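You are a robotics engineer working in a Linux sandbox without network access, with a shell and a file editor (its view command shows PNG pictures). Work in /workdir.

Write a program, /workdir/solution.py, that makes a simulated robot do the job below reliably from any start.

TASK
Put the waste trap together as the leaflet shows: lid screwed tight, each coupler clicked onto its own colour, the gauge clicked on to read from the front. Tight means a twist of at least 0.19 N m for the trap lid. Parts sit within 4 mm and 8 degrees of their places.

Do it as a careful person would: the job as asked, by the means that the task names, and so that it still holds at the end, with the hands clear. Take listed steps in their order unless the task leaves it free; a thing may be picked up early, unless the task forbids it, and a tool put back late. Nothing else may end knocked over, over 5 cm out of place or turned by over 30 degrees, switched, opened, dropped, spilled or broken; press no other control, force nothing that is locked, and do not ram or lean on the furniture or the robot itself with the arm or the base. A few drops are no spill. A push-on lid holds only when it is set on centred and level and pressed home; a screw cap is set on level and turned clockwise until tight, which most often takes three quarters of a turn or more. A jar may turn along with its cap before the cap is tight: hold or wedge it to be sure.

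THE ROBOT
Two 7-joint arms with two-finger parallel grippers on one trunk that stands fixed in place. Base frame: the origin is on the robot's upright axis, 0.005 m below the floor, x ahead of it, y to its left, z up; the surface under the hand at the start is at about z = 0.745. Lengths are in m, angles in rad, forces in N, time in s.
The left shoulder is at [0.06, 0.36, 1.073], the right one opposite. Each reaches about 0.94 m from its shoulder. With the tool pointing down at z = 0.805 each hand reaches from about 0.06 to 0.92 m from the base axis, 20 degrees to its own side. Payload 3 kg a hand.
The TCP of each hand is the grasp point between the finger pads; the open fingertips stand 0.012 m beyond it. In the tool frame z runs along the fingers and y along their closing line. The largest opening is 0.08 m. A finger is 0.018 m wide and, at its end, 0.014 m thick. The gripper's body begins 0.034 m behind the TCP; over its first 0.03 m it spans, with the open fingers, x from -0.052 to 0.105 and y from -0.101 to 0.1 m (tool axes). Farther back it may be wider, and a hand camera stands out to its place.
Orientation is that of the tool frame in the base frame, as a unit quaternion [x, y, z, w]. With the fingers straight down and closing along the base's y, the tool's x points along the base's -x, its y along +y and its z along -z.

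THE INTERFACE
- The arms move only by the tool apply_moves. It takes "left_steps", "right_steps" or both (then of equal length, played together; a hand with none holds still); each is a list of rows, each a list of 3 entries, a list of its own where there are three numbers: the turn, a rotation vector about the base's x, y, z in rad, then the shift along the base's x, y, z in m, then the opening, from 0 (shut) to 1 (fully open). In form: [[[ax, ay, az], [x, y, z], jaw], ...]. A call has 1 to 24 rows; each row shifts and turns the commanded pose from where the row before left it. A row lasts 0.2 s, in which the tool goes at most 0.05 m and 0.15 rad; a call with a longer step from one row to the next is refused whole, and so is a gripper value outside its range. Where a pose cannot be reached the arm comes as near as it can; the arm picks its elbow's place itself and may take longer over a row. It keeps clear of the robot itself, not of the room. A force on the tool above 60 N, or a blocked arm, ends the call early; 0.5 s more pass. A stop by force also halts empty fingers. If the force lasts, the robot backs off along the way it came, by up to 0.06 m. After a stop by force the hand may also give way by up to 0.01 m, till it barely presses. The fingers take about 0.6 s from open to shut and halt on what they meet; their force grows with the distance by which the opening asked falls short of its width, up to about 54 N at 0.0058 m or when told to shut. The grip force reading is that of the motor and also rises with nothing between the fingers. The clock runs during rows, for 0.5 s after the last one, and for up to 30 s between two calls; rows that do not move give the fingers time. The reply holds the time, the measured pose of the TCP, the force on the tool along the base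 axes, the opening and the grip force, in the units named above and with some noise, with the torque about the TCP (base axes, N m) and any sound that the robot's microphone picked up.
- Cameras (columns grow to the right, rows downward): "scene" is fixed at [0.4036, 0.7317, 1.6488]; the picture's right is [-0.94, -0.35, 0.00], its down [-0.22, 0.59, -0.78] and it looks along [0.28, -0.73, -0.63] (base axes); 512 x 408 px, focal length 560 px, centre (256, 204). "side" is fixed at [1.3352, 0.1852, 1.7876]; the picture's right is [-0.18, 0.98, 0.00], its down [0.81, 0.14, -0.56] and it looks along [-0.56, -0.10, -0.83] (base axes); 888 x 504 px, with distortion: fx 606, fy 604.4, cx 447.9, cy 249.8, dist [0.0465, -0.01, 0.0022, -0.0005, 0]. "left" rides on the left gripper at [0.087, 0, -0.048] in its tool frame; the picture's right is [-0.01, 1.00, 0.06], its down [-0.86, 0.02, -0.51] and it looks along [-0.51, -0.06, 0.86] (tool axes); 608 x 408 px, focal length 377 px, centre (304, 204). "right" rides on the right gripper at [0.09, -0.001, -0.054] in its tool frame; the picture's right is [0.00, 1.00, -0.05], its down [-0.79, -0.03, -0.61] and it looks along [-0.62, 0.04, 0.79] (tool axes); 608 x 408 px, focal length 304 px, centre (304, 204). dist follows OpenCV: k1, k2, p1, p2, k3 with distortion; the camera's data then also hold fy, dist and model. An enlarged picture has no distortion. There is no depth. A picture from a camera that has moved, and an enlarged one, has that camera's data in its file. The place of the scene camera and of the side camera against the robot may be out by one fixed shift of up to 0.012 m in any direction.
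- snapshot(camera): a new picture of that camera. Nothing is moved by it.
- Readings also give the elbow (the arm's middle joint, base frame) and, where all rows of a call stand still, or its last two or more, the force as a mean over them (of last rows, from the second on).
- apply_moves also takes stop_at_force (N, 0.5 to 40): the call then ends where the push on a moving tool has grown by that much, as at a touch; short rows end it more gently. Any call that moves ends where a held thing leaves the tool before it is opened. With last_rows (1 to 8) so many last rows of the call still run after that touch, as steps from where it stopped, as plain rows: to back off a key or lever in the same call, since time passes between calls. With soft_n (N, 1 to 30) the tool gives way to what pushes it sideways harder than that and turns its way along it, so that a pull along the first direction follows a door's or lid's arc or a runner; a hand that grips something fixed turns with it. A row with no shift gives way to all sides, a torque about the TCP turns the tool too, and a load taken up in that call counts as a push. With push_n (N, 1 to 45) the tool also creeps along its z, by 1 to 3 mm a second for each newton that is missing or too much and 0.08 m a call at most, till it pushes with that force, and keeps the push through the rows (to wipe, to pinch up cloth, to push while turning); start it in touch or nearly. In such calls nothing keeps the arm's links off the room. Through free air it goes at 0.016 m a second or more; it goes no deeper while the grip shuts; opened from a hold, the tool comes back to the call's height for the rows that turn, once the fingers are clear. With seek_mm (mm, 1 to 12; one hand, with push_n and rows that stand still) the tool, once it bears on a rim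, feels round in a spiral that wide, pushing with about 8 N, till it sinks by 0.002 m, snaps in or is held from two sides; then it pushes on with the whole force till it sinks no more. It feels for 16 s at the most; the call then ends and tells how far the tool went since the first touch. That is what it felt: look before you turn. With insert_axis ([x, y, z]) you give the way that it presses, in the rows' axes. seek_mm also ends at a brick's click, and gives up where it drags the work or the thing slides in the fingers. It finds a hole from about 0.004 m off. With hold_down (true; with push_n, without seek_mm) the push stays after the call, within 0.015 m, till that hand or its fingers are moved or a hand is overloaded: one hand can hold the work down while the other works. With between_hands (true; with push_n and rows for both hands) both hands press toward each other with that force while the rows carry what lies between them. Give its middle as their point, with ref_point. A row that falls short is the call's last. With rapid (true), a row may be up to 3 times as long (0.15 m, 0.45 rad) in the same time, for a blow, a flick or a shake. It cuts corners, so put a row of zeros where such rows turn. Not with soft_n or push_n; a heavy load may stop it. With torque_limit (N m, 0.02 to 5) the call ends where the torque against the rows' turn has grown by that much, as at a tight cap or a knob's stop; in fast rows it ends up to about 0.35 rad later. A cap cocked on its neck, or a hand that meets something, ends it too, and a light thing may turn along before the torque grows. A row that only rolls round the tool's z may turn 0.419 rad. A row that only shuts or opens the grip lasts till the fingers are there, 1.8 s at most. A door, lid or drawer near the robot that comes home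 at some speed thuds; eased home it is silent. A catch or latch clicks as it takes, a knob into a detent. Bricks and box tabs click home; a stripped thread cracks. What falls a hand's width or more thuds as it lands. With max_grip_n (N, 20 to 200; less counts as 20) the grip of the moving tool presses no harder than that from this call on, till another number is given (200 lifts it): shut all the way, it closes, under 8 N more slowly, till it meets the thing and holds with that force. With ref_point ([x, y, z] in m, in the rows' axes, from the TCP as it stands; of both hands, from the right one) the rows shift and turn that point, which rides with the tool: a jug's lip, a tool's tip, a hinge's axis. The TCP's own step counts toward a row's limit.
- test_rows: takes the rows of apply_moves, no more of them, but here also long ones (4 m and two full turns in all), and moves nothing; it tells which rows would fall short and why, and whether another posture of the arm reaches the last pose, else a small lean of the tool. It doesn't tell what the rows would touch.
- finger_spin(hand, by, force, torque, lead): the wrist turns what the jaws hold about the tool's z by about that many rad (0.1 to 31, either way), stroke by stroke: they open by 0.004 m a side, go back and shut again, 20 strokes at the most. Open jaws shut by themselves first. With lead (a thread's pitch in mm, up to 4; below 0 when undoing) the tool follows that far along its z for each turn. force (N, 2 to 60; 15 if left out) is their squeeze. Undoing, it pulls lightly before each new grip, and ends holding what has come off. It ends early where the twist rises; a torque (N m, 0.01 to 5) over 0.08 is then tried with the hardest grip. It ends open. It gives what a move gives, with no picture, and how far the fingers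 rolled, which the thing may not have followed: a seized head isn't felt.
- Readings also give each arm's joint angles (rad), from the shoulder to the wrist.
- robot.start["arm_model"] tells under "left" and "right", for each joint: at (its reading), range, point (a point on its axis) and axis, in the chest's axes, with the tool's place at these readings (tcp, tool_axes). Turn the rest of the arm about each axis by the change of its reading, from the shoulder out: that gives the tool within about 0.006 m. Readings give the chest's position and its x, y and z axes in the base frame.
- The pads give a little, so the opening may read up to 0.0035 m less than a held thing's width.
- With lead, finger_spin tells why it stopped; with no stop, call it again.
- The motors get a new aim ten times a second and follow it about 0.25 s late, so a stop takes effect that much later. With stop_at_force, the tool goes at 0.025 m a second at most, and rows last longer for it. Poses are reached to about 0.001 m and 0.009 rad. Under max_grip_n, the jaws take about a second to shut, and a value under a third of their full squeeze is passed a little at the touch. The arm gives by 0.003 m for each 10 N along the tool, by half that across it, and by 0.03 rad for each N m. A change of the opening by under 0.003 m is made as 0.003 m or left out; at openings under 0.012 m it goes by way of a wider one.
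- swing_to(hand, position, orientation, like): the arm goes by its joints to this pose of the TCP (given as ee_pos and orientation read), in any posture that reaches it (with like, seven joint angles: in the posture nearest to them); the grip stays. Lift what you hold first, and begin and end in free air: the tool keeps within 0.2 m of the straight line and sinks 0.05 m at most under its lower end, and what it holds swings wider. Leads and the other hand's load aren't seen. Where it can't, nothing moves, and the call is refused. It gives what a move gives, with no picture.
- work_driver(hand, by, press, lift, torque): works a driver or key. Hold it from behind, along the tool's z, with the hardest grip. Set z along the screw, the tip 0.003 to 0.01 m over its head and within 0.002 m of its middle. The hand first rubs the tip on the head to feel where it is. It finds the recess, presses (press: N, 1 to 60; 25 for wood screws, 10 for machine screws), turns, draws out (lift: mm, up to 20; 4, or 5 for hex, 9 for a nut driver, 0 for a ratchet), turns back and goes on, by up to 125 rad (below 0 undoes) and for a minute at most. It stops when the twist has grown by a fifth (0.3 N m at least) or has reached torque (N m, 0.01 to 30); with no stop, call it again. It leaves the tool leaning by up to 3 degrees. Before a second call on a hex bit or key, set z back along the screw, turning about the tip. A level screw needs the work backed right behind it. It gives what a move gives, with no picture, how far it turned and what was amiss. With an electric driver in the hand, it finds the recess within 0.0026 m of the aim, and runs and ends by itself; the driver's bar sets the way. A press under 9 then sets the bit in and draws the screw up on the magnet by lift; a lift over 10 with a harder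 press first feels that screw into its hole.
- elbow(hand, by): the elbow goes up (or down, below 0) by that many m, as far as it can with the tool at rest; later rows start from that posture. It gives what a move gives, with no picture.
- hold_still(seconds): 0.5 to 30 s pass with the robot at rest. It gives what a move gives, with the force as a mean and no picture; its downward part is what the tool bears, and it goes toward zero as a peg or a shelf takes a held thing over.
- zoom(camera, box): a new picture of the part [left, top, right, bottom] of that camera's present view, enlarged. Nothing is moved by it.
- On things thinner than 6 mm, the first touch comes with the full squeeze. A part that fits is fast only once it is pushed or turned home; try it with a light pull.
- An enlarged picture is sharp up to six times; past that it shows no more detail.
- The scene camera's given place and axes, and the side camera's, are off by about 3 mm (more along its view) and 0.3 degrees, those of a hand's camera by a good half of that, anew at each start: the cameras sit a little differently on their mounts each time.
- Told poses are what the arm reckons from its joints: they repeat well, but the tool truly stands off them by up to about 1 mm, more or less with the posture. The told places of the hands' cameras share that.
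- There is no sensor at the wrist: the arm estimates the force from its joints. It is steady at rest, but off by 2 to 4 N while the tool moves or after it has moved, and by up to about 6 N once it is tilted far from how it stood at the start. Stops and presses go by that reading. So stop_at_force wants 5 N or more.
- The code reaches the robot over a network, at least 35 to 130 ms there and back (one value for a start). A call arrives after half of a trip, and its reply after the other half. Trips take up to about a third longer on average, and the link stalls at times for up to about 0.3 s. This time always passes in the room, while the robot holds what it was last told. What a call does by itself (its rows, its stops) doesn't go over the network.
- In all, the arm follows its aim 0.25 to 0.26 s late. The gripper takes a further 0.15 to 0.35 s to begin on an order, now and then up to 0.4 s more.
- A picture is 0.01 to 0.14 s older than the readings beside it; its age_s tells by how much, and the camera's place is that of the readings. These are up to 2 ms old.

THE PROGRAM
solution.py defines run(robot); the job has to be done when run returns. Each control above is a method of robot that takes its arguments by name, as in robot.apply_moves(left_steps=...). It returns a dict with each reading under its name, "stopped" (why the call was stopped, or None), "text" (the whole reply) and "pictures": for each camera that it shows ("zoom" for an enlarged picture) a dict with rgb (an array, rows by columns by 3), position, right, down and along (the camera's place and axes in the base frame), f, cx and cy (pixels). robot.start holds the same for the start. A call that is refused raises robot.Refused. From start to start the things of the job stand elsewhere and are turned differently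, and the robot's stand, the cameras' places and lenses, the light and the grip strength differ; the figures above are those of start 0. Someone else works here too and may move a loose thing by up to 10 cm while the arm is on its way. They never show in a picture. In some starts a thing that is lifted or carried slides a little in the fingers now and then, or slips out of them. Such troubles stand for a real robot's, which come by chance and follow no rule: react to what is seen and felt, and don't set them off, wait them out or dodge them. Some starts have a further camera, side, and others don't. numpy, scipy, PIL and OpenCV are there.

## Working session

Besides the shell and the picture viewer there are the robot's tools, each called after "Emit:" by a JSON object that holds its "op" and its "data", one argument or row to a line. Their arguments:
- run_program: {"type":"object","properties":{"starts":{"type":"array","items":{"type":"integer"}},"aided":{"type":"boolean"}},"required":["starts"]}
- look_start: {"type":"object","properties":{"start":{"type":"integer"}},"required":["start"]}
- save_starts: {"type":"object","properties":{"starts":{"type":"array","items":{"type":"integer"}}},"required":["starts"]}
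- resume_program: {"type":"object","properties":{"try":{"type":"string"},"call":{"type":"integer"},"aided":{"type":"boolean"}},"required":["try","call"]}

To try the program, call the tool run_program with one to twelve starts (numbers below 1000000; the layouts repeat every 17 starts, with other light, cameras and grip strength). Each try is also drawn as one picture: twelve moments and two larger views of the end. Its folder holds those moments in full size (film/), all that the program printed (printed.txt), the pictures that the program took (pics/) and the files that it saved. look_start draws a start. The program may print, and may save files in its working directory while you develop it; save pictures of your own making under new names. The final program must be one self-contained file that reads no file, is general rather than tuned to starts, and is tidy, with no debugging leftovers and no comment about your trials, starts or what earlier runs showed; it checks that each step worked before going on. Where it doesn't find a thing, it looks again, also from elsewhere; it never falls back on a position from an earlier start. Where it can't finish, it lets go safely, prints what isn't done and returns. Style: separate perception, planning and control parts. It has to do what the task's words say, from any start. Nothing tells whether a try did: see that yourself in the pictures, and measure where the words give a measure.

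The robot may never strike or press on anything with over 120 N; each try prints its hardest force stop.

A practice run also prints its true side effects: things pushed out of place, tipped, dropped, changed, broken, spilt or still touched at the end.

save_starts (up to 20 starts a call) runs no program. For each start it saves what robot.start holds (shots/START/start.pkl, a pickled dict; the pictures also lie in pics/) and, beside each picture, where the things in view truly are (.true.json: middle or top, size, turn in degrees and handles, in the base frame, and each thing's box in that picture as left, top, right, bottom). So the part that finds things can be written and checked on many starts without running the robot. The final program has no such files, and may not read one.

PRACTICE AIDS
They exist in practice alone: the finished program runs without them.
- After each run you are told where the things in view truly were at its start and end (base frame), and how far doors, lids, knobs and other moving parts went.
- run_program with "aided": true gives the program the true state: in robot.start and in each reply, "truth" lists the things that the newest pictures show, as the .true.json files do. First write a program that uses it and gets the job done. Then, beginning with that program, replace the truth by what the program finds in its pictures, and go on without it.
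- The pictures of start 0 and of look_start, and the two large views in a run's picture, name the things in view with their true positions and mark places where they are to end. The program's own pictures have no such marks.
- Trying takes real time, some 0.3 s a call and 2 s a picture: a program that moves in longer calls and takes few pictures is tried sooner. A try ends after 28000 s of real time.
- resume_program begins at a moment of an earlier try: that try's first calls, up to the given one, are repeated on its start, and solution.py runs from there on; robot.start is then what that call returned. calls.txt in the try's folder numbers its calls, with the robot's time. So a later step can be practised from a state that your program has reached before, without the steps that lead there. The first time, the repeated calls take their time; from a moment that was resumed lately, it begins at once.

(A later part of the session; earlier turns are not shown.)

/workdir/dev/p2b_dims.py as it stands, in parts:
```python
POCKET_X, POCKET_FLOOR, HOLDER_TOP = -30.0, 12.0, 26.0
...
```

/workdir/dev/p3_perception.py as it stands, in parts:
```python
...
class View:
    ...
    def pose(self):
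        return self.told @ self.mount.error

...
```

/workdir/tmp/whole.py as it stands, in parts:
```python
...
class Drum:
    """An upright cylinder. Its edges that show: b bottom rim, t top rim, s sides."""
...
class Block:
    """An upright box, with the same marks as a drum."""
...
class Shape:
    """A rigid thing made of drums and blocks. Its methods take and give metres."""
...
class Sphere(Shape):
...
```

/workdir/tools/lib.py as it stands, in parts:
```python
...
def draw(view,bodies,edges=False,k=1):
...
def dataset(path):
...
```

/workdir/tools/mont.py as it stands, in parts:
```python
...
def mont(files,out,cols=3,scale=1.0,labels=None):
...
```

```bash
cd /workdir; cat dev/p2b_dims.py; cat dev/p3_perception.py
```

```text
POCKET_X, POCKET_FLOOR, HOLDER_TOP = -30.0, 12.0, 26.0
POST_X, POST_TOP = 52.0, 60.0
LID_TOP, PORT_X = 27.0, 16.0


def stem(x, z):
    return [Drum(3.9, z - 1, z + 6.5, "s", x=x), Drum(2.8, z, z + 9.0, "t", x=x)]


SHAPES = {
    "holder": Shape([
        Block(84.2, 54.2, 0.8, HOLDER_TOP - 0.8, top_colour="pale"),
        Block(28.8, 28.8, 20.0, HOLDER_TOP, "t", x=POCKET_X),
        Drum(12.0, HOLDER_TOP, POST_TOP - 1, x=POST_X),
        Drum(11.0, HOLDER_TOP, POST_TOP, "t", x=POST_X),
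        *stem(POST_X, POST_TOP)], spacing=4.0, headings=24),
    "jar": Shape([
        Block(27.6, 27.6, 0.5, 13.4, top_colour="teal", side_colour="teal"),
        Drum(27.5, 14.0, 80.0, "s", opaque=False),
        Drum(25.0, 80.0, 100.0, "t", opaque=False),
        Drum(22.5, 80.0, 100.0, "t", opaque=False)], spacing=4.0, headings=24),
    "ball": Sphere(15.85, "orange"),
    "basket": Shape([
        Drum(21.4, 0.5, 40.0, "bs"),
        Drum(25.0, 40.0, 50.0),
        Drum(18.9, 45.0, 50.0, "t", top_colour="dark")]),
    "filter": Shape([
        Drum(16.6, 0.5, 3.0, "b"),
        Drum(16.4, 3.0, 42.0, "s"),
        Drum(16.7, 42.0, 43.8, "bt"),
        Drum(15.6, 43.0, 45.0, "t", top_colour="yellow")], spacing=2.5),
    "lid": Shape([
        Drum(29.4, 0.0, LID_TOP - 1.2, side_colour="teal"),
        Drum(28.3, 20.0, LID_TOP, "t", top_colour="teal"),
        Drum(10.5, 20.0, LID_TOP + 0.2, "t", x=-PORT_X, top_colour="red"),
        Drum(10.5, 20.0, LID_TOP + 0.2, "t", x=PORT_X, top_colour="pale"),
        *stem(-PORT_X, LID_TOP), *stem(PORT_X, LID_TOP)], headings=12),
    **{f"{name} coupler": Shape([
        Drum(7.95, 0.5, 18.0, side_colour=colour),
        Drum(7.0, 17.0, 19.0, "t", top_colour=colour),
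        Drum(3.5, 19.0, 28.0, ""),
        Drum(2.8, 28.0, 31.0, "t", top_colour=colour)], spacing=1.5)
       for name, colour in (("red", "red"), ("white", "pale"))},
    "gauge": Shape([
        Drum(10.9, 0.5, 14.0, "bs"),
        Drum(21.45, 15.2, 29.4, side_colour="dark"),
        Drum(19.2, 28.0, 31.0, "t", top_colour="pale")], spacing=2.5),
}


def finger_blocks(width):
    """The two fingers in the tool frame, at this opening."""
    half = width / MM / 2
    return [block for side in (-1, 1) for block in (
        Block(9.5, 7.5, -10.0, 11.0, y=side * (half + 7.5)),
        Block(11.0, 10.0, -36.0, -10.0, y=side * (half + 17.0)))]


@dataclass
class Body:
    """A shape at a pose, with the kit's scale."""
    shape: Shape
    pose: np.ndarray
    scale: float = 1.0

    def world(self, points):
        return apply(self.pose, np.asarray(points) * self.scale)

    def local(self, points):
        return apply(inverse(self.pose), points) / self.scale

    def at(self, pose):
        return Body(self.shape, pose, self.scale)

    def hides(self, points, eye):
        return self.shape.hides(self.local(points), self.local(eye))

    @property
    def middle(self):
        return self.world(self.shape.middle)

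    @property
    def cloud(self):
        return self.world(self.shape.cloud)


# ======================================================================================
# Perception: part models are fitted to the edges and colours in hand camera pictures
# ======================================================================================


@dataclass
class Mount:
    """How a hand camera truly sits against its told pose."""
    error: np.ndarray = field(default_factory=lambda: np.eye(4))
    calibrated: bool = False


class View:
    """A picture with its camera, and the edge and colour maps that fits are scored on."""
    BINS = 12

    def __init__(self, picture, mount, blockers=()):
        self.rgb = np.ascontiguousarray(picture["rgb"], np.uint8)
        axes = np.column_stack([picture[key] for key in ("right", "down", "along")])
        self.told = pose_of(Rotation.from_matrix(axes).as_matrix(), picture["position"])
        self.focal, self.centre = picture["f"], np.array([picture["cx"], picture["cy"]]) - 0.5
        self.size = np.array(self.rgb.shape[1::-1])
        self.mount, self.blockers = mount, list(blockers)

    @property
    def pose(self):
        return self.told @ self.mount.error

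    @property
    def eye(self):
        return self.pose[:3, 3]

    def project(self, points):
        seen = apply(inverse(self.pose), points)
        return self.centre + self.focal * seen[..., :2] / np.maximum(seen[..., 2:], 1e-3)

    def contains(self, pixels, border=3):
        return ((pixels > border) & (pixels < self.size - 1 - border)).all(-1)

    def shows(self, points):
        shown = self.contains(self.project(points))
        for blocker in self.blockers:
            shown &= ~blocker.hides(points, self.eye)
        return shown

    def pixel_size(self, point):
        return max(apply(inverse(self.pose), point)[2], 1e-3) / self.focal

    def sample(self, maps, layers, pixels):
        column = np.clip(pixels[..., 0] + 0.5, 0, self.size[0] - 1).astype(np.intp)
        row = np.clip(pixels[..., 1] + 0.5, 0, self.size[1] - 1).astype(np.intp)
        return maps[layers, row, column]

    @cached_property
    def edges(self):
        """Edge pixels (column, row) and the direction across each."""
        smooth = cv2.GaussianBlur(np.sqrt(self.rgb.astype(np.float32) + 12) * 24, (0, 0), 1.1)
        slopes = [cv2.Sobel(smooth, cv2.CV_32F, *order) for order in ((1, 0), (0, 1))]
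        strongest = np.hypot(*slopes).argmax(2)[..., None]
        dx, dy = (np.take_along_axis(slope, strongest, 2)[..., 0] for slope in slopes)
        steep = np.hypot(dx, dy)
        low = max(13.0, 2.6 * np.percentile(steep, 35))
        found = cv2.Canny((8 * dx).astype(np.int16), (8 * dy).astype(np.int16),
                          8 * low, 13 * low, L2gradient=True) > 0
        no_halo = steep > 0.27 * cv2.dilate(steep, cv2.getStructuringElement(cv2.MORPH_ELLIPSE, (11, 11)))
        no_shadow = np.hypot(*(d - cv2.GaussianBlur(d, (0, 0), 4) for d in (dx, dy))) > 0.33 * steep
        rows, columns = np.nonzero(found & no_halo & no_shadow)
        return np.column_stack([columns, rows]), np.arctan2(dy[rows, columns], dx[rows, columns])

    @cached_property
    def edge_distances(self):
        """For each direction, how far every pixel is from an edge that runs that way."""
        pixels, across = self.edges
        maps = []
        for index in range(self.BINS):
            alike = np.abs(wrap(2 * (across - index * np.pi / self.BINS))) < 0.62
            blank = np.ones(self.rgb.shape[:2], np.uint8)
            blank[pixels[alike, 1], pixels[alike, 0]] = 0
            maps.append(np.minimum(cv2.distanceTransform(blank, cv2.DIST_L2, 3), 999))
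        return np.array(maps, np.float16)

    @staticmethod
    def edge_keys(pixels, across):
        return np.column_stack([pixels, 5 * np.cos(2 * across), 5 * np.sin(2 * across)])

    @cached_property
    def edge_tree(self):
        return cKDTree(np.vstack([self.edge_keys(*self.edges), np.full(4, -999)]))

    @cached_property
    def colours(self):
        hsv = cv2.cvtColor(cv2.GaussianBlur(self.rgb, (0, 0), 0.8), cv2.COLOR_RGB2HSV)
        hue, rich, value = 2.0 * hsv[..., 0], hsv[..., 1] / 255, hsv[..., 2]
        light = np.percentile(value, 70)
        masks = {
            "teal": (hue > 155) & (hue < 207) & (rich > 0.4) & (value > 12),
            "red": ((hue > 335) | (hue < 9)) & (rich > 0.42) & (value > 25),
            "orange": (hue > 3) & (hue < 30) & (rich > 0.55) & (value > 35),
            "yellow": (hue > 34) & (hue < 72) & (rich > 0.4) & (value > 40),
            "dark": value < 0.45 * light,
            "pale": (rich < 0.3) & (value > 0.45 * light),
        }
        return np.array([masks[name] for name in COLOURS])


class Sighting:
    """What one view should show of a body: edge points and coloured points, in the base frame."""

    def __init__(self, body, view):
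        self.view, shape, eye = view, body.shape, body.local(view.eye)
        points, tangents = shape.outline(eye)
        shown = view.shows(body.world(points))
        self.share = shown.mean()
        self.points = body.world(points[shown])
        along = view.project(body.world(points[shown] + tangents[shown] * 1e-4))
        along = unit(along - view.project(self.points))
        self.normals = np.column_stack([-along[:, 1], along[:, 0]])
        self.across = heading(self.normals.T)
        self.bins = np.round(self.across * View.BINS / np.pi).astype(int) % View.BINS
        patches, colours = shape.patches
        shown = ~shape.hides(patches, eye, glass=True) & view.shows(body.world(patches))
        self.patches, self.colours = body.world(patches[shown]), colours[shown]
        self.pixel = view.pixel_size(body.middle)

    def edge_agreement(self, points, tolerance):
        gaps = self.view.sample(self.view.edge_distances, self.bins, self.view.project(points))
        return np.maximum(0, 1 - gaps.astype(np.float32) / max(2.2, tolerance / self.pixel))

    def colour_agreement(self, patches):
        return self.view.sample(self.view.colours, self.colours, self.view.project(patches))

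    def nearest_edges(self):
        """The picture's edge pixel for each edge point, and how far off it is."""
        tree = self.view.edge_tree
        gaps, index = tree.query(View.edge_keys(self.view.project(self.points), self.across))
        return tree.data[index, :2], gaps


def sightings_of(body, views):
    near = [view for view in views if view.contains(view.project(body.middle), border=-250)]
    return [seen for seen in (Sighting(body, view) for view in near) if seen.share > 0.2]


@dataclass
class Freedom:
    """How far a fit may move a body: shifts and turns in the given frame, then its scale."""
    spread: np.ndarray
    frame: np.ndarray

    @classmethod
    def resting(cls, body, shift, rise, yaw=0.0, lean=0.0, scale=0.0):
        spread = np.array([shift, shift, rise, lean, lean, yaw, scale])
        return cls(spread, standing(body.middle))

    def motions(self, steps):
        """Rotation, growth and shift for each step, given in units of the spread."""
        steps, axes = np.atleast_2d(steps) * self.spread, self.frame[:3, :3]
        return turn(steps[:, 3:6] @ axes.T), 1 + steps[:, 6], steps[:, :3] @ axes.T

    def carry(self, points, motions):
        rotation, growth, shift = motions
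        pivot = self.frame[:3, 3]
        linear = (rotation * growth[:, None, None]).transpose(0, 2, 1)
        return (points - pivot) @ linear + (pivot + shift)[:, None]

    def move(self, body, step):
        motions = self.motions(step)
        origin = self.carry(body.pose[None, :3, 3], motions)[0, 0]
        pose = pose_of(motions[0][0] @ body.pose[:3, :3], origin)
        return Body(body.shape, pose, body.scale * motions[1][0])


@dataclass
class Fit:
    body: Body
    edges: float = 0.0
    colour: float = 0.0

    @property
    def quality(self):
        return self.edges * (0.3 + 0.7 * min(1.0, self.colour / 0.75))


def score_steps(sightings, freedom, steps, tolerance):
    motions = freedom.motions(steps)
    edges = np.hstack([seen.edge_agreement(freedom.carry(seen.points, motions), tolerance)
                       for seen in sightings])
    colours = np.hstack([seen.colour_agreement(freedom.carry(seen.patches, motions))
                         for seen in sightings])
    return (edges.mean(1) + 0.1) * (0.4 + 0.6 * colours.sum(1) / max(1, colours.shape[1]))


def judge(body, views):
    """The shares of a body's edges and colours that the views bear out."""
    sightings = sightings_of(body, views)
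    if not sightings:
        return Fit(body)
    edges = np.hstack([seen.edge_agreement(seen.points, 0.7 * MM) > 0.25 for seen in sightings])
    colours = np.hstack([seen.colour_agreement(seen.patches) for seen in sightings])
    return Fit(body, edges.mean(), colours.mean() if len(colours) else 1.0)


def search(body, views, freedom, count):
    """The best step of a random search that narrows down round by round."""
    sightings, random = sightings_of(body, views), np.random.default_rng(0)
    if not sightings:
        return np.zeros(7)
    free = freedom.spread > 0
    steps = np.vstack([np.zeros(7), random.normal(size=(3 * count, 7)) * free])
    tolerance, jitter = 0.8 * freedom.spread[:3].max(), 0.35
    for _ in range(9):
        scores = score_steps(sightings, freedom, steps, max(tolerance, 0.6 * MM))
        best = steps[np.argsort(0.002 * (steps ** 2).sum(1) - scores)[:count // 16]]
        base, first, second = best[random.integers(len(best), size=(3, count))]
        noise = jitter * random.normal(size=(count, 7)) * free
        steps = np.vstack([best, base + 0.5 * (first - second) + noise])
        tolerance, jitter = 0.7 * tolerance, 0.68 * jitter
    return best[0]


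def align(state, sight, project):
    """Gauss-Newton on the gaps between model edges and picture edges, with a unit prior.

    sight(state) gives the sightings; project(sightings, state, other) gives the pixels of
    their edge points at another state.
    """
    for width in (0.7, 0.5, 0.4, 0.3, 0.3, 0.25):
        sightings = sight(state)
        if not sightings:
            break
        targets, weights = [], []
        for seen in sightings:
            pixels, gaps = seen.nearest_edges()
            trust = 1 / (1 + (gaps / max(2.0, width * MM / seen.pixel)) ** 4)
            targets.append(pixels)
            weights.append(trust * seen.pixel / max(0.7 * MM, 2 * seen.pixel))
        normals = np.vstack([seen.normals for seen in sightings]) * np.hstack(weights)[:, None]
        here = project(sightings, state, state)
        slopes = np.column_stack([
            ((project(sightings, state, state + 0.01 * axis) - here) * normals).sum(1) / 0.01
            for axis in np.eye(len(state))])
        gaps = ((np.vstack(targets) - here) * normals).sum(1)
        state = state + np.linalg.solve(slopes.T @ slopes + np.eye(len(state)),
                                        slopes.T @ gaps - state)
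    return state


def moved_points(seen, old, new):
    return new.world(old.local(seen.points))


def fit(body, views, freedom, count=400):
    """The pose near the body's that the views bear out best."""
    def sight(step):
        return sightings_of(freedom.move(body, step), views)

    def project(sightings, step, other):
        old, new = freedom.move(body, step), freedom.move(body, other)
        return np.vstack([seen.view.project(moved_points(seen, old, new)) for seen in sightings])

    step = align(search(body, views, freedom, count), sight, project)
    return judge(freedom.move(body, step), views)


def calibrate(body, views, mount):
    """Finds the mount's error from views of one standing body from many sides."""
    freedom = Freedom.resting(body, 8 * MM, 8 * MM, yaw=0.2 * (body.shape.headings > 1), scale=0.05)

    def adopt(state):
        mount.error = pose_of(turn(0.003 * state[10:]), 2 * MM * state[7:10])
        return freedom.move(body, state[:7])

    def sight(state):
        return sightings_of(adopt(state), views)

    def project(sightings, state, other):
        old, new = adopt(state), adopt(other)
        return np.vstack([seen.view.project(moved_points(seen, old, new)) for seen in sightings])

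    def middles(state):
        middle = adopt(state).middle
        return np.hstack([view.project(middle) * size for view, size in zip(views, sizes)])

    state = np.zeros(13)
    adopt(state)
    singles = [(view, fit(body, [view], freedom)) for view in views]
    singles = [(view, single.body) for view, single in singles if single.quality > 0.4]
    if len(singles) < 4:
        return Fit(body)
    views = [view for view, _ in singles]
    sizes = [view.pixel_size(body.middle) / (0.25 * MM) for view in views]
    targets = np.hstack([view.project(single.middle) * size
                         for (view, single), size in zip(singles, sizes)])
    for _ in range(3):
        here = middles(state)
        slopes = np.column_stack([(middles(state + 0.01 * axis) - here) / 0.01 for axis in np.eye(13)])
        state += np.linalg.solve(slopes.T @ slopes + np.eye(13), slopes.T @ (targets - here) - state)
    adopt(state)
    state[:7] = search(body, views, freedom, 400)
    return judge(adopt(align(state, sight, project)), views)
```

```bash
cd /workdir; cat tools/lib.py tools/mont.py tools/tab.py; cat dev/base0.py; wc dev/aid.py
```

```text
import sys,pickle,time,glob
sys.path.insert(0,'/workdir/tools')
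from mont import mont
src=''.join(open(f).read() for f in sorted(glob.glob('/workdir/dev/p[0-9]*.py')))
open('/workdir/tmp/whole.py','w').write(src)
sys.path.insert(0,'/workdir/tmp')
from whole import *
import whole
np.set_printoptions(precision=4,suppress=True,linewidth=160)
NAMES={'waste trap holder':'holder','waste jar':'jar','float ball':'ball','strainer basket':'basket','pleated filter':'filter','trap lid':'lid','red':'red coupler','white':'white coupler','vacuum gauge':'gauge'}
def draw(view,bodies,edges=False,k=1):
    g=view.rgb.copy()
    if edges: p=view.edges[0]; g[p[:,1],p[:,0]]=(255,255,0)
    g=cv2.resize(g,None,fx=k,fy=k)
    for b in bodies:
        s=Sighting(b,view)
        if not len(s.points): continue
        ok=s.edge_agreement(s.points,0.7*MM)>0.25
        for u,o in zip(view.project(s.points),ok): cv2.circle(g,tuple(np.round(((u+.5)*k-.5)*16).astype(int)),20,(0,255,0) if o else (255,0,255),-1,cv2.LINE_AA,4)
    return g
def dataset(path):
    D,T=pickle.load(open(path,'rb')); M={h:Mount() for h in('left','right')}; V={}
    for d in D:
        v=View(d['pic'],M[d['hand']],[Body(Shape(finger_blocks(d['w'])),pose_of(d['R'],d['p']))]); v.hand=d['hand']
        V.setdefault(NAMES.get(d['tag'],d['tag']),[]).append(v)
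    s=T['waste trap holder']['size'][0]/0.170
    B={NAMES[n]:Body(SHAPES[NAMES[n]],standing(np.array(t['centre'])-s*SHAPES[NAMES[n]].middle,np.radians(t['yaw'])),s) for n,t in T.items() if n in NAMES}
    return V,B,M
import sys, numpy as np
from PIL import Image, ImageDraw
def mont(files,out,cols=3,scale=1.0,labels=None):
    ims=[Image.open(f).convert('RGB') if isinstance(f,str) else Image.fromarray(f) for f in files]
    ims=[i.resize((int(i.width*scale),int(i.height*scale)),Image.LANCZOS) for i in ims]
    w=max(i.width for i in ims);h=max(i.height for i in ims)
    rows=(len(ims)+cols-1)//cols
    M=Image.new('RGB',(w*cols,h*rows))
    d=ImageDraw.Draw(M)
    for k,i in enumerate(ims):
        M.paste(i,((k%cols)*w,(k//cols)*h))
        t=labels[k] if labels else (files[k][-34:] if isinstance(files[k],str) else str(k))
        d.text(((k%cols)*w+2,(k//cols)*h+2),t,fill=(255,0,255))
    M.save(out)
if __name__=='__main__':
    mont(sys.argv[4:],sys.argv[1],int(sys.argv[2]),float(sys.argv[3]))
import json,glob,pickle,sys,numpy as np
def truth(s):
    T={}
    for f in sorted(glob.glob(f'shots/{s}/pics/*.true.json')):
        for t in json.load(open(f))['things']:
            k=(t['name'],tuple(t['centre']))
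            T[k]=t
    return list(T.values())
if __name__=='__main__':
  names=['waste trap holder','waste jar','float ball','strainer basket','pleated filter','trap lid','hose coupler','vacuum gauge','fittings tray']
  for n in names:
    print(n)
    for s in range(17):
        for t in truth(s):
            if t['name']==n: print('  ',s,t['centre'],t['size'],t['yaw'],t['foot_top_z'], t['tilt'] or '')
  print({t['name'] for s in range(17) for t in truth(s)})
  for s in range(17):
    d=pickle.load(open(f'shots/{s}/start.pkl','rb'))
    print(s,d['left_ee_pos'],d['right_ee_pos'],d['chest position'],{k:(v['rgb'].shape[:2],round(v['f'])) for k,v in d['pictures'].items()})
import numpy as np, pickle, cv2
from scipy.spatial.transform import Rotation as Rot
DOWN=np.diag([-1.,1,-1])
def Rz(a): return Rot.from_rotvec([0,0,a]).as_matrix()
def Ry(a): return Rot.from_rotvec([0,a,0]).as_matrix()
def down(yaw,pitch=0): return Rz(yaw)@Ry(pitch)@DOWN
def proj(c,P):
    d=np.asarray(P,float)-np.array(c['position'])
    z=d@np.array(c['along'])
    return np.stack([c['cx']+c['f']*(d@np.array(c['right']))/z,c['cy']+c['f']*(d@np.array(c['down']))/z],-1)
class Bot:
    def __init__(s,robot):
        s.r=robot; s.last=robot.start; s.jaw={h:min(1,s.last[h+'_width']/0.08+0.002) for h in('left','right')}
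        s.truth={}
        s.upd(robot.start)
    def upd(s,r):
        if 'left_ee_pos' in r: s.last=r
        for t in r.get('truth',[]) or []:
            s.truth.setdefault(t['name'],[]).append(t)
        return r
    def p(s,h): return np.array(s.last[h+'_ee_pos'])
    def R(s,h): return Rot.from_quat(s.last[h+'_orientation']).as_matrix()
    def rows(s,h,p,R,step=0.04,astep=0.14,jaw=None):
        dp=np.asarray(p)-s.p(h); rv=Rot.from_matrix(R@s.R(h).T).as_rotvec() if R is not None else np.zeros(3)
        n=int(max(1,np.ceil(np.linalg.norm(dp)/step),np.ceil(np.linalg.norm(rv)/astep)))
        if jaw is not None: s.jaw[h]=jaw
        return [[(rv/n).tolist(),(dp/n).tolist(),s.jaw[h]]]*n
    def play(s,h,rows,**k):
        for i in range(0,len(rows),24):
            r=s.upd(s.r.apply_moves(**{h+'_steps':rows[i:i+24]},**k))
            if r['stopped']: break
        return r
    def go(s,h,p,R=None,step=0.04,jaw=None,**k):
        return s.play(h,s.rows(h,p,R,step,jaw=jaw),**k)
    def rel(s,h,d,step=0.04,rv=(0,0,0),**k):
        d=np.array(d,float);rv=np.array(rv,float)
        n=int(max(1,np.ceil(np.linalg.norm(d)/step-1e-6),np.ceil(np.linalg.norm(rv)/0.14)))
        return s.play(h,[[(rv/n).tolist(),(d/n).tolist(),s.jaw[h]]]*n,**k)
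    def grip(s,h,j,**k):
        s.jaw[h]=j
        return s.play(h,[[[0,0,0],[0,0,0],j]],**k)
    def snap(s,h):
        return s.upd(s.r.snapshot(camera=h))['pictures'][h]
    def zoom(s,h,P,half,c=None):
        c=c or s.snap(h)
        u,v=proj(c,P); z=(np.array(P)-c['position'])@np.array(c['along'])
        H,W=c['rgb'].shape[:2]
        hh=min(H/2,max(H/12,half*c['f']/z)); ww=hh*W/H
        u=np.clip(u,ww,W-ww); v=np.clip(v,hh,H-hh)
        return s.upd(s.r.zoom(camera=h,box=[int(u-ww),int(v-hh),int(u+ww),int(v+hh)]))['pictures']['zoom']
    def say(s,h,tag=''):
        r=s.last
        print(tag,'t',r['time_s'],'p',r[h+'_ee_pos'],'rv',np.round(Rot.from_matrix(s.R(h)@DOWN).as_rotvec(),3),'F',r[h+'_contact_force'],'M',r[h+'_moment'],'w',r[h+'_width'],'g',r[h+'_gripper_force'],'q7',r[h+'_joint angles'][6],'stop',(r['stopped'] or '')[:90],[l for l in r['text'].split('\n') if not l.startswith(('left_','right_','chest','time_s','left joints','right joints','stopped in','stops so'))])
  35  119 2087 dev/aid.py
```

View /workdir/start0/pics/000_side.png

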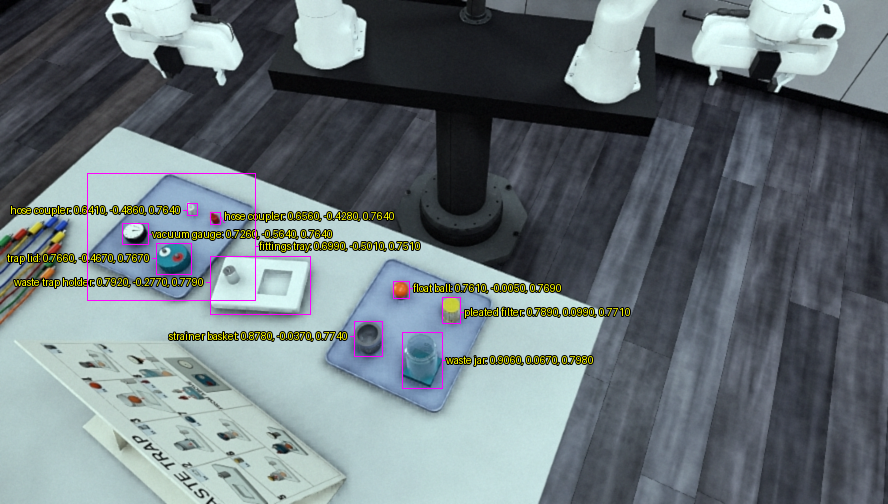

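```bash
cd /workdir; cat dev/aid.py; cat solution.py | tail -80; ls runs/014_start9 runs/015_start15; cat shots/0/pics/000_side.true.json | head -c 2500
```

```text
SH={'left':np.array([0.06,0.36]),'right':np.array([0.06,-0.36])}
def az(h,P): return np.arctan2(*(np.array(P)[:2]-SH[h])[::-1])
def tr(b,names=None,cam='side'):
    r=b.r.snapshot(camera=cam); T={}
    for t in r['truth']:
        n=t['name']
        T[n+'2' if n in T else n]=t
        if names and n in names: print('   T',n,t['centre'],t['yaw'],t['tilt'],t['foot_top_z'],{k:v for k,v in t.items() if k not in('name','centre','yaw','tilt','foot_top_z','size','box')})
    return T
def pick(b,h,name,below,yaw,tilt,w,zs=0.93,n=200):
    b.go(h,np.r_[b.p(h)[:2],zs])
    for k in range(3):
        t=tr(b,cam='side' if k==0 else h)[name]
        P=np.array(t['centre']); P[2]=t['foot_top_z'][1]-below
        if k and np.linalg.norm(P-P0)<0.001: break
        P0=P; y=az(h,P) if yaw is None else yaw
        b.go(h,np.r_[P[:2],zs],down(y,-tilt),jaw=min(1,(w+0.02)/0.08))
        b.go(h,P+[0,0,0.03+max(below,0)],down(y,-tilt))
    b.go(h,P,down(y,-tilt),step=0.01)
    b.grip(h,0,max_grip_n=n); b.say(h,'grip')
    b.rel(h,[0,0,0.02],step=0.01); tr(b,[name],h)
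    return P[2]-t['foot_top_z'][0]
def place(b,h,Q,off,yaw,tilt,zs,above,depth,f=8):
    b.go(h,np.r_[b.p(h)[:2],zs])
    b.go(h,np.r_[Q[:2],zs],down(yaw,-tilt))
    b.go(h,Q+[0,0,off+above],down(yaw,-tilt),step=0.02)
    b.go(h,Q+[0,0,off+above],down(yaw,-tilt)); b.say(h,'above %s'%np.round(Q+[0,0,off+above],4))
    b.snap(h)
    b.rel(h,[0,0,-above-depth],step=0.002,stop_at_force=f); b.say(h,'down')
def release(b,h,w):
    b.grip(h,min(1,(w+0.012)/0.08)); b.rel(h,[0,0,0.04],step=0.02); b.snap(h)
def extra(r): return [l[:260] for l in r['text'].split('\n') if not l.startswith(('left_','right_','chest','time_s','left joints','right joints','stopped in','stops so'))]
def st(b,h,tag=''):
    r=b.last; T=tr(b,None,h); L=T.get('trap lid'); H=T['waste trap holder']
    print(tag,r[h+'_ee_pos'][2],round(Rot.from_matrix(b.R(h)@DOWN).as_rotvec()[2],3),'F',r[h+'_contact_force'],'Mz',r[h+'_moment'][2],'lid',L['centre'][2],L['yaw'],'J',T['waste jar']['yaw'],'H',H['centre'][:2],H['yaw'],(r['stopped'] or '')[:80],extra(r))
        s.upd(robot.start)
    def upd(s,r):
        if 'left_ee_pos' in r: s.last=r
        for t in r.get('truth',[]) or []:
            s.truth.setdefault(t['name'],[]).append(t)
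        return r
    def p(s,h): return np.array(s.last[h+'_ee_pos'])
    def R(s,h): return Rot.from_quat(s.last[h+'_orientation']).as_matrix()
    def rows(s,h,p,R,step=0.04,astep=0.14,jaw=None):
        dp=np.asarray(p)-s.p(h); rv=Rot.from_matrix(R@s.R(h).T).as_rotvec() if R is not None else np.zeros(3)
        n=int(max(1,np.ceil(np.linalg.norm(dp)/step),np.ceil(np.linalg.norm(rv)/astep)))
        if jaw is not None: s.jaw[h]=jaw
        return [[(rv/n).tolist(),(dp/n).tolist(),s.jaw[h]]]*n
    def play(s,h,rows,**k):
        for i in range(0,len(rows),24):
            r=s.upd(s.r.apply_moves(**{h+'_steps':rows[i:i+24]},**k))
            if r['stopped']: break
        return r
    def go(s,h,p,R=None,step=0.04,jaw=None,**k):
        return s.play(h,s.rows(h,p,R,step,jaw=jaw),**k)
    def rel(s,h,d,step=0.04,rv=(0,0,0),**k):
        d=np.array(d,float);rv=np.array(rv,float)
        n=int(max(1,np.ceil(np.linalg.norm(d)/step-1e-6),np.ceil(np.linalg.norm(rv)/0.14)))
        return s.play(h,[[(rv/n).tolist(),(d/n).tolist(),s.jaw[h]]]*n,**k)
    def grip(s,h,j,**k):
        s.jaw[h]=j
        return s.play(h,[[[0,0,0],[0,0,0],j]],**k)
    def snap(s,h):
        return s.upd(s.r.snapshot(camera=h))['pictures'][h]
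    def zoom(s,h,P,half,c=None):
        c=c or s.snap(h)
        u,v=proj(c,P); z=(np.array(P)-c['position'])@np.array(c['along'])
        H,W=c['rgb'].shape[:2]
        hh=min(H/2,max(H/12,half*c['f']/z)); ww=hh*W/H
        u=np.clip(u,ww,W-ww); v=np.clip(v,hh,H-hh)
        return s.upd(s.r.zoom(camera=h,box=[int(u-ww),int(v-hh),int(u+ww),int(v+hh)]))['pictures']['zoom']
    def say(s,h,tag=''):
        r=s.last
        print(tag,'t',r['time_s'],'p',r[h+'_ee_pos'],'rv',np.round(Rot.from_matrix(s.R(h)@DOWN).as_rotvec(),3),'F',r[h+'_contact_force'],'M',r[h+'_moment'],'w',r[h+'_width'],'g',r[h+'_gripper_force'],'q7',r[h+'_joint angles'][6],'stop',(r['stopped'] or '')[:90],[l for l in r['text'].split('\n') if not l.startswith(('left_','right_','chest','time_s','left joints','right joints','stopped in','stops so'))])
SH={'left':np.array([0.06,0.36]),'right':np.array([0.06,-0.36])}
def az(h,P): return np.arctan2(*(np.array(P)[:2]-SH[h])[::-1])
def tr(b,names=None,cam='side'):
    r=b.r.snapshot(camera=cam); T={}
    for t in r['truth']:
        n=t['name']
        T[n+'2' if n in T else n]=t
        if names and n in names: print('   T',n,t['centre'],t['yaw'],t['tilt'],t['foot_top_z'],{k:v for k,v in t.items() if k not in('name','centre','yaw','tilt','foot_top_z','size','box')})
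    return T
def pick(b,h,name,below,yaw,tilt,w,zs=0.93,n=200):
    b.go(h,np.r_[b.p(h)[:2],zs])
    for k in range(3):
        t=tr(b,cam='side' if k==0 else h)[name]
        P=np.array(t['centre']); P[2]=t['foot_top_z'][1]-below
        if k and np.linalg.norm(P-P0)<0.001: break
        P0=P; y=az(h,P) if yaw is None else yaw
        b.go(h,np.r_[P[:2],zs],down(y,-tilt),jaw=min(1,(w+0.02)/0.08))
        b.go(h,P+[0,0,0.03+max(below,0)],down(y,-tilt))
    b.go(h,P,down(y,-tilt),step=0.01)
    b.grip(h,0,max_grip_n=n); b.say(h,'grip')
    b.rel(h,[0,0,0.02],step=0.01); tr(b,[name],h)
    return P[2]-t['foot_top_z'][0]
def place(b,h,Q,off,yaw,tilt,zs,above,depth,f=8):
    b.go(h,np.r_[b.p(h)[:2],zs])
    b.go(h,np.r_[Q[:2],zs],down(yaw,-tilt))
    b.go(h,Q+[0,0,off+above],down(yaw,-tilt),step=0.02)
    b.go(h,Q+[0,0,off+above],down(yaw,-tilt)); b.say(h,'above %s'%np.round(Q+[0,0,off+above],4))
    b.snap(h)
    b.rel(h,[0,0,-above-depth],step=0.002,stop_at_force=f); b.say(h,'down')
def release(b,h,w):
    b.grip(h,min(1,(w+0.012)/0.08)); b.rel(h,[0,0,0.04],step=0.02); b.snap(h)
def extra(r): return [l[:260] for l in r['text'].split('\n') if not l.startswith(('left_','right_','chest','time_s','left joints','right joints','stopped in','stops so'))]
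def st(b,h,tag=''):
    r=b.last; T=tr(b,None,h); L=T.get('trap lid'); H=T['waste trap holder']
    print(tag,r[h+'_ee_pos'][2],round(Rot.from_matrix(b.R(h)@DOWN).as_rotvec()[2],3),'F',r[h+'_contact_force'],'Mz',r[h+'_moment'][2],'lid',L['centre'][2],L['yaw'],'J',T['waste jar']['yaw'],'H',H['centre'][:2],H['yaw'],(r['stopped'] or '')[:80],extra(r))
def run(robot):
    b=Bot(robot); h='left'; b.jaw[h]=0
    b.rel(h,[-0.003,0,-0.02],step=0.003); st(b,h,'press')
    for i in range(4):
        r=b.rel(h,[0,0,0],rv=[0,0,-0.06]); st(b,h)
    print(robot.zoom(camera=h,box=[10.5,10,200,140]).keys(),[k for k in r if not k.startswith(('left','right'))])
runs/014_start9:
calls.txt
data.pkl
film
film.png
pics
printed.txt
solution.py

runs/015_start15:
calls.txt
film
film.png
pics
printed.txt
solution.py
{"time_s": 0.0, "things": [{"name": "waste trap holder", "centre": [0.792, -0.277, 0.779], "size": [0.167, 0.108, 0.068], "yaw": -84.0, "tilt": 0, "foot_top_z": [0.745, 0.813], "box": [210, 256, 310, 314]}, {"name": "waste jar", "centre": [0.906, 0.067, 0.798], "size": [0.055, 0.055, 0.098], "yaw": -102.0, "tilt": 0, "foot_top_z": [0.749, 0.847], "box": [402, 332, 442, 388]}, {"name": "float ball", "centre": [0.761, -0.005, 0.769], "size": [0.031, 0.031, 0.031], "yaw": -105.0, "tilt": 0, "foot_top_z": [0.753, 0.784], "box": [393, 281, 409, 298]}, {"name": "strainer basket", "centre": [0.878, -0.037, 0.774], "size": [0.049, 0.049, 0.049], "yaw": -105.0, "tilt": 0, "foot_top_z": [0.749, 0.798], "box": [354, 321, 382, 356]}, {"name": "pleated filter", "centre": [0.789, 0.099, 0.771], "size": [0.033, 0.033, 0.044], "yaw": -105.0, "tilt": 0, "foot_top_z": [0.749, 0.793], "box": [442, 297, 460, 323]}, {"name": "trap lid", "centre": [0.766, -0.467, 0.767], "size": [0.059, 0.059, 0.035], "yaw":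 -105.0, "tilt": 0, "foot_top_z": [0.749, 0.784], "box": [156, 243, 191, 274]}, {"name": "hose coupler", "centre": [0.656, -0.428, 0.764], "size": [0.016, 0.016, 0.03], "yaw": -105.0, "tilt": 0, "foot_top_z": [0.749, 0.779], "box": [210, 212, 220, 224]}, {"name": "hose coupler", "centre": [0.641, -0.486, 0.764], "size": [0.016, 0.016, 0.03], "yaw": -105.0, "tilt": 0, "foot_top_z": [0.749, 0.779], "box": [187, 203, 197, 215]}, {"name": "vacuum gauge", "centre": [0.726, -0.564, 0.764], "size": [0.042, 0.042, 0.03], "yaw": -105.0, "tilt": 0, "foot_top_z": [0.749, 0.779], "box": [122, 223, 148, 244]}, {"name": "fittings tray", "centre": [0.699, -0.501, 0.751], "size": [0.236, 0.251, 0.012], "yaw": -105.0, "tilt": 0, "foot_top_z": [0.745, 0.757], "box": [87, 173, 255, 300]}]}
```

```bash
cd /workdir; python3 - <<'E'
import re
s=open('dev/p2b_dims.py').read()
a=s.index('def finger_blocks')
head='''POCKET_X, POCKET_FLOOR, HOLDER_TOP = -29.9, 11.8, 26.0
POST_X, POST_TOP = 52.0, 60.0
LID_TOP, PORT_X = 27.0, 16.0


def stem(x, z):
    return [Drum(3.9, z - 1, z + 6.5, "s", x=x), Drum(2.8, z, z + 9.0, "t", x=x)]


def post(x):
    return [Drum(11.8, HOLDER_TOP, POST_TOP - 0.7, x=x),
            Drum(11.2, HOLDER_TOP, POST_TOP, "t", x=x, top_colour="pale"), *stem(x, POST_TOP)]


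SHAPES = {
    "holder": Shape([
        Block(84.4, 54.4, 1.0, HOLDER_TOP - 1.5, top_colour="pale"),
        Block(28.85, 28.85, 20.0, HOLDER_TOP, "t", x=POCKET_X),
        *post(POST_X)], spacing=4.0, headings=24),
    "jar": Shape([
        Block(27.5, 27.5, 0.5, 13.7, top_colour="teal", side_colour="teal"),
        Drum(27.6, 14.0, 80.0, "s", opaque=False),
        Drum(25.2, 80.0, 100.0, "t", opaque=False),
        Drum(23.1, 80.0, 100.0, "t", opaque=False)], spacing=4.0, headings=24),
    "ball": Sphere(15.8, "orange"),
    "basket": Shape([
        Drum(21.4, 0.7, 40.0, "bs"),
        Drum(24.95, 40.0, 50.0),
        Drum(18.85, 45.0, 50.0, "t", top_colour="dark")]),
    "filter": Shape([
        Drum(16.6, 0.7, 3.0, "b"),
        Drum(16.5, 3.0, 42.0, "s"),
        Drum(16.7, 42.0, 43.7, "bt"),
        Drum(15.6, 43.0, 45.0, "t", top_colour="yellow")], spacing=2.5),
    "lid": Shape([
        Drum(29.4, 0.0, LID_TOP - 1.1, side_colour="teal"),
        Drum(28.4, 20.0, LID_TOP, "t", top_colour="teal"),
        Drum(10.5, 20.0, LID_TOP + 0.15, "t", x=-PORT_X, top_colour="red"),
        Drum(10.5, 20.0, LID_TOP + 0.15, "t", x=PORT_X, top_colour="pale"),
        *stem(-PORT_X, LID_TOP), *stem(PORT_X, LID_TOP)], headings=12),
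    **{f"{name} coupler": Shape([
        Drum(7.95, 0.4, 17.6, side_colour=colour),
        Drum(7.2, 17.0, 18.7, "t", top_colour=colour),
        Drum(3.5, 18.7, 28.0, ""),
        Drum(2.8, 28.0, 31.0, "t", top_colour=colour)], spacing=1.5)
       for name, colour in (("red", "red"), ("white", "pale"))},
    "gauge": Shape([
        Drum(10.7, 0.5, 14.0, "bs"),
        Drum(21.45, 15.2, 29.2, side_colour="dark"),
        Drum(19.15, 28.0, 31.0, "t", top_colour="pale")], spacing=2.5),
}


'''
open('dev/p2b_dims.py','w').write(head+s[a:])
E
cat > tmp/t1.py <<'E'
import sys; sys.path.insert(0,'tools')
from lib import *
ims=[]
for p in ('runs/014_start9/data.pkl','runs/014_start10/data.pkl'):
    V,B,M=dataset(p)
    for v in V['over']: ims.append(draw(v,[])); print(v.eye, v.pose[:3,2], v.focal)
mont(ims,'tmp/a.png',2,1.0)
E
python3 tmp/t1.py; python3 tools/tab.py | head -180 | awk '{printf "%s\n",$0}' | cut -c1-70 | head -20
```

```text
[0.5078 0.5067 1.132 ] [ 0.6123  0.0633 -0.7881] 343.2
[ 0.5308 -0.1712  1.1313] [ 0.5874  0.0181 -0.8091] 332.0
[0.5286 0.1748 1.1316] [ 0.613   0.0662 -0.7873] 343.2
[ 0.4712 -0.5008  1.1313] [ 0.5873  0.0178 -0.8091] 332.0
[0.5115 0.4949 1.1357] [ 0.5976 -0.0224 -0.8015] 337.2
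[ 0.5269 -0.1717  1.1334] [ 0.5924  0.0537 -0.8038] 375.4
[0.5309 0.1653 1.1358] [ 0.599  -0.0198 -0.8005] 337.2
[ 0.4671 -0.5023  1.1329] [ 0.5923  0.0544 -0.8039] 375.4
waste trap holder
   0 [0.792, -0.277, 0.779] [0.167, 0.108, 0.068] -84.0 [0.745, 0.813]
   1 [0.815, -0.242, 0.765] [0.166, 0.107, 0.067] -106.0 [0.731, 0.799
   2 [0.777, 0.228, 0.768] [0.162, 0.105, 0.066] -87.0 [0.735, 0.801] 
   3 [0.789, -0.141, 0.767] [0.159, 0.103, 0.065] -96.0 [0.734, 0.799]
   4 [0.784, 0.148, 0.77] [0.172, 0.111, 0.07] -46.0 [0.735, 0.804] 
   5 [0.804, 0.064, 0.768] [0.183, 0.118, 0.074] -90.0 [0.73, 0.805] 
   6 [0.763, 0.157, 0.777] [0.181, 0.117, 0.073] -86.0 [0.74, 0.813] 
   7 [0.812, 0.143, 0.772] [0.182, 0.118, 0.074] -86.0 [0.735, 0.809] 
   8 [0.8, 0.153, 0.777] [0.161, 0.104, 0.065] -82.0 [0.745, 0.81] 
   9 [0.73, 0.3, 0.767] [0.158, 0.102, 0.064] -71.0 [0.735, 0.799] 
   10 [0.741, 0.271, 0.782] [0.179, 0.116, 0.073] -41.0 [0.746, 0.819]
   11 [0.805, -0.005, 0.776] [0.173, 0.112, 0.07] -111.0 [0.741, 0.811
   12 [0.831, -0.145, 0.779] [0.167, 0.108, 0.068] -76.0 [0.745, 0.813
   13 [0.821, -0.006, 0.779] [0.181, 0.117, 0.074] -80.0 [0.743, 0.816
   14 [0.833, -0.187, 0.782] [0.165, 0.107, 0.067] -78.0 [0.748, 0.815
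   15 [0.748, 0.267, 0.772] [0.169, 0.109, 0.068] -43.0 [0.738, 0.806]
   16 [0.818, 0.142, 0.767] [0.167, 0.108, 0.068] -65.0 [0.733, 0.801]
waste jar
   0 [0.906, 0.067, 0.798] [0.055, 0.055, 0.098] -102.0 [0.749, 0.847]Traceback (most recent call last):
  File "<stdin>", line 3, in <module>
ValueError: substring not found
```

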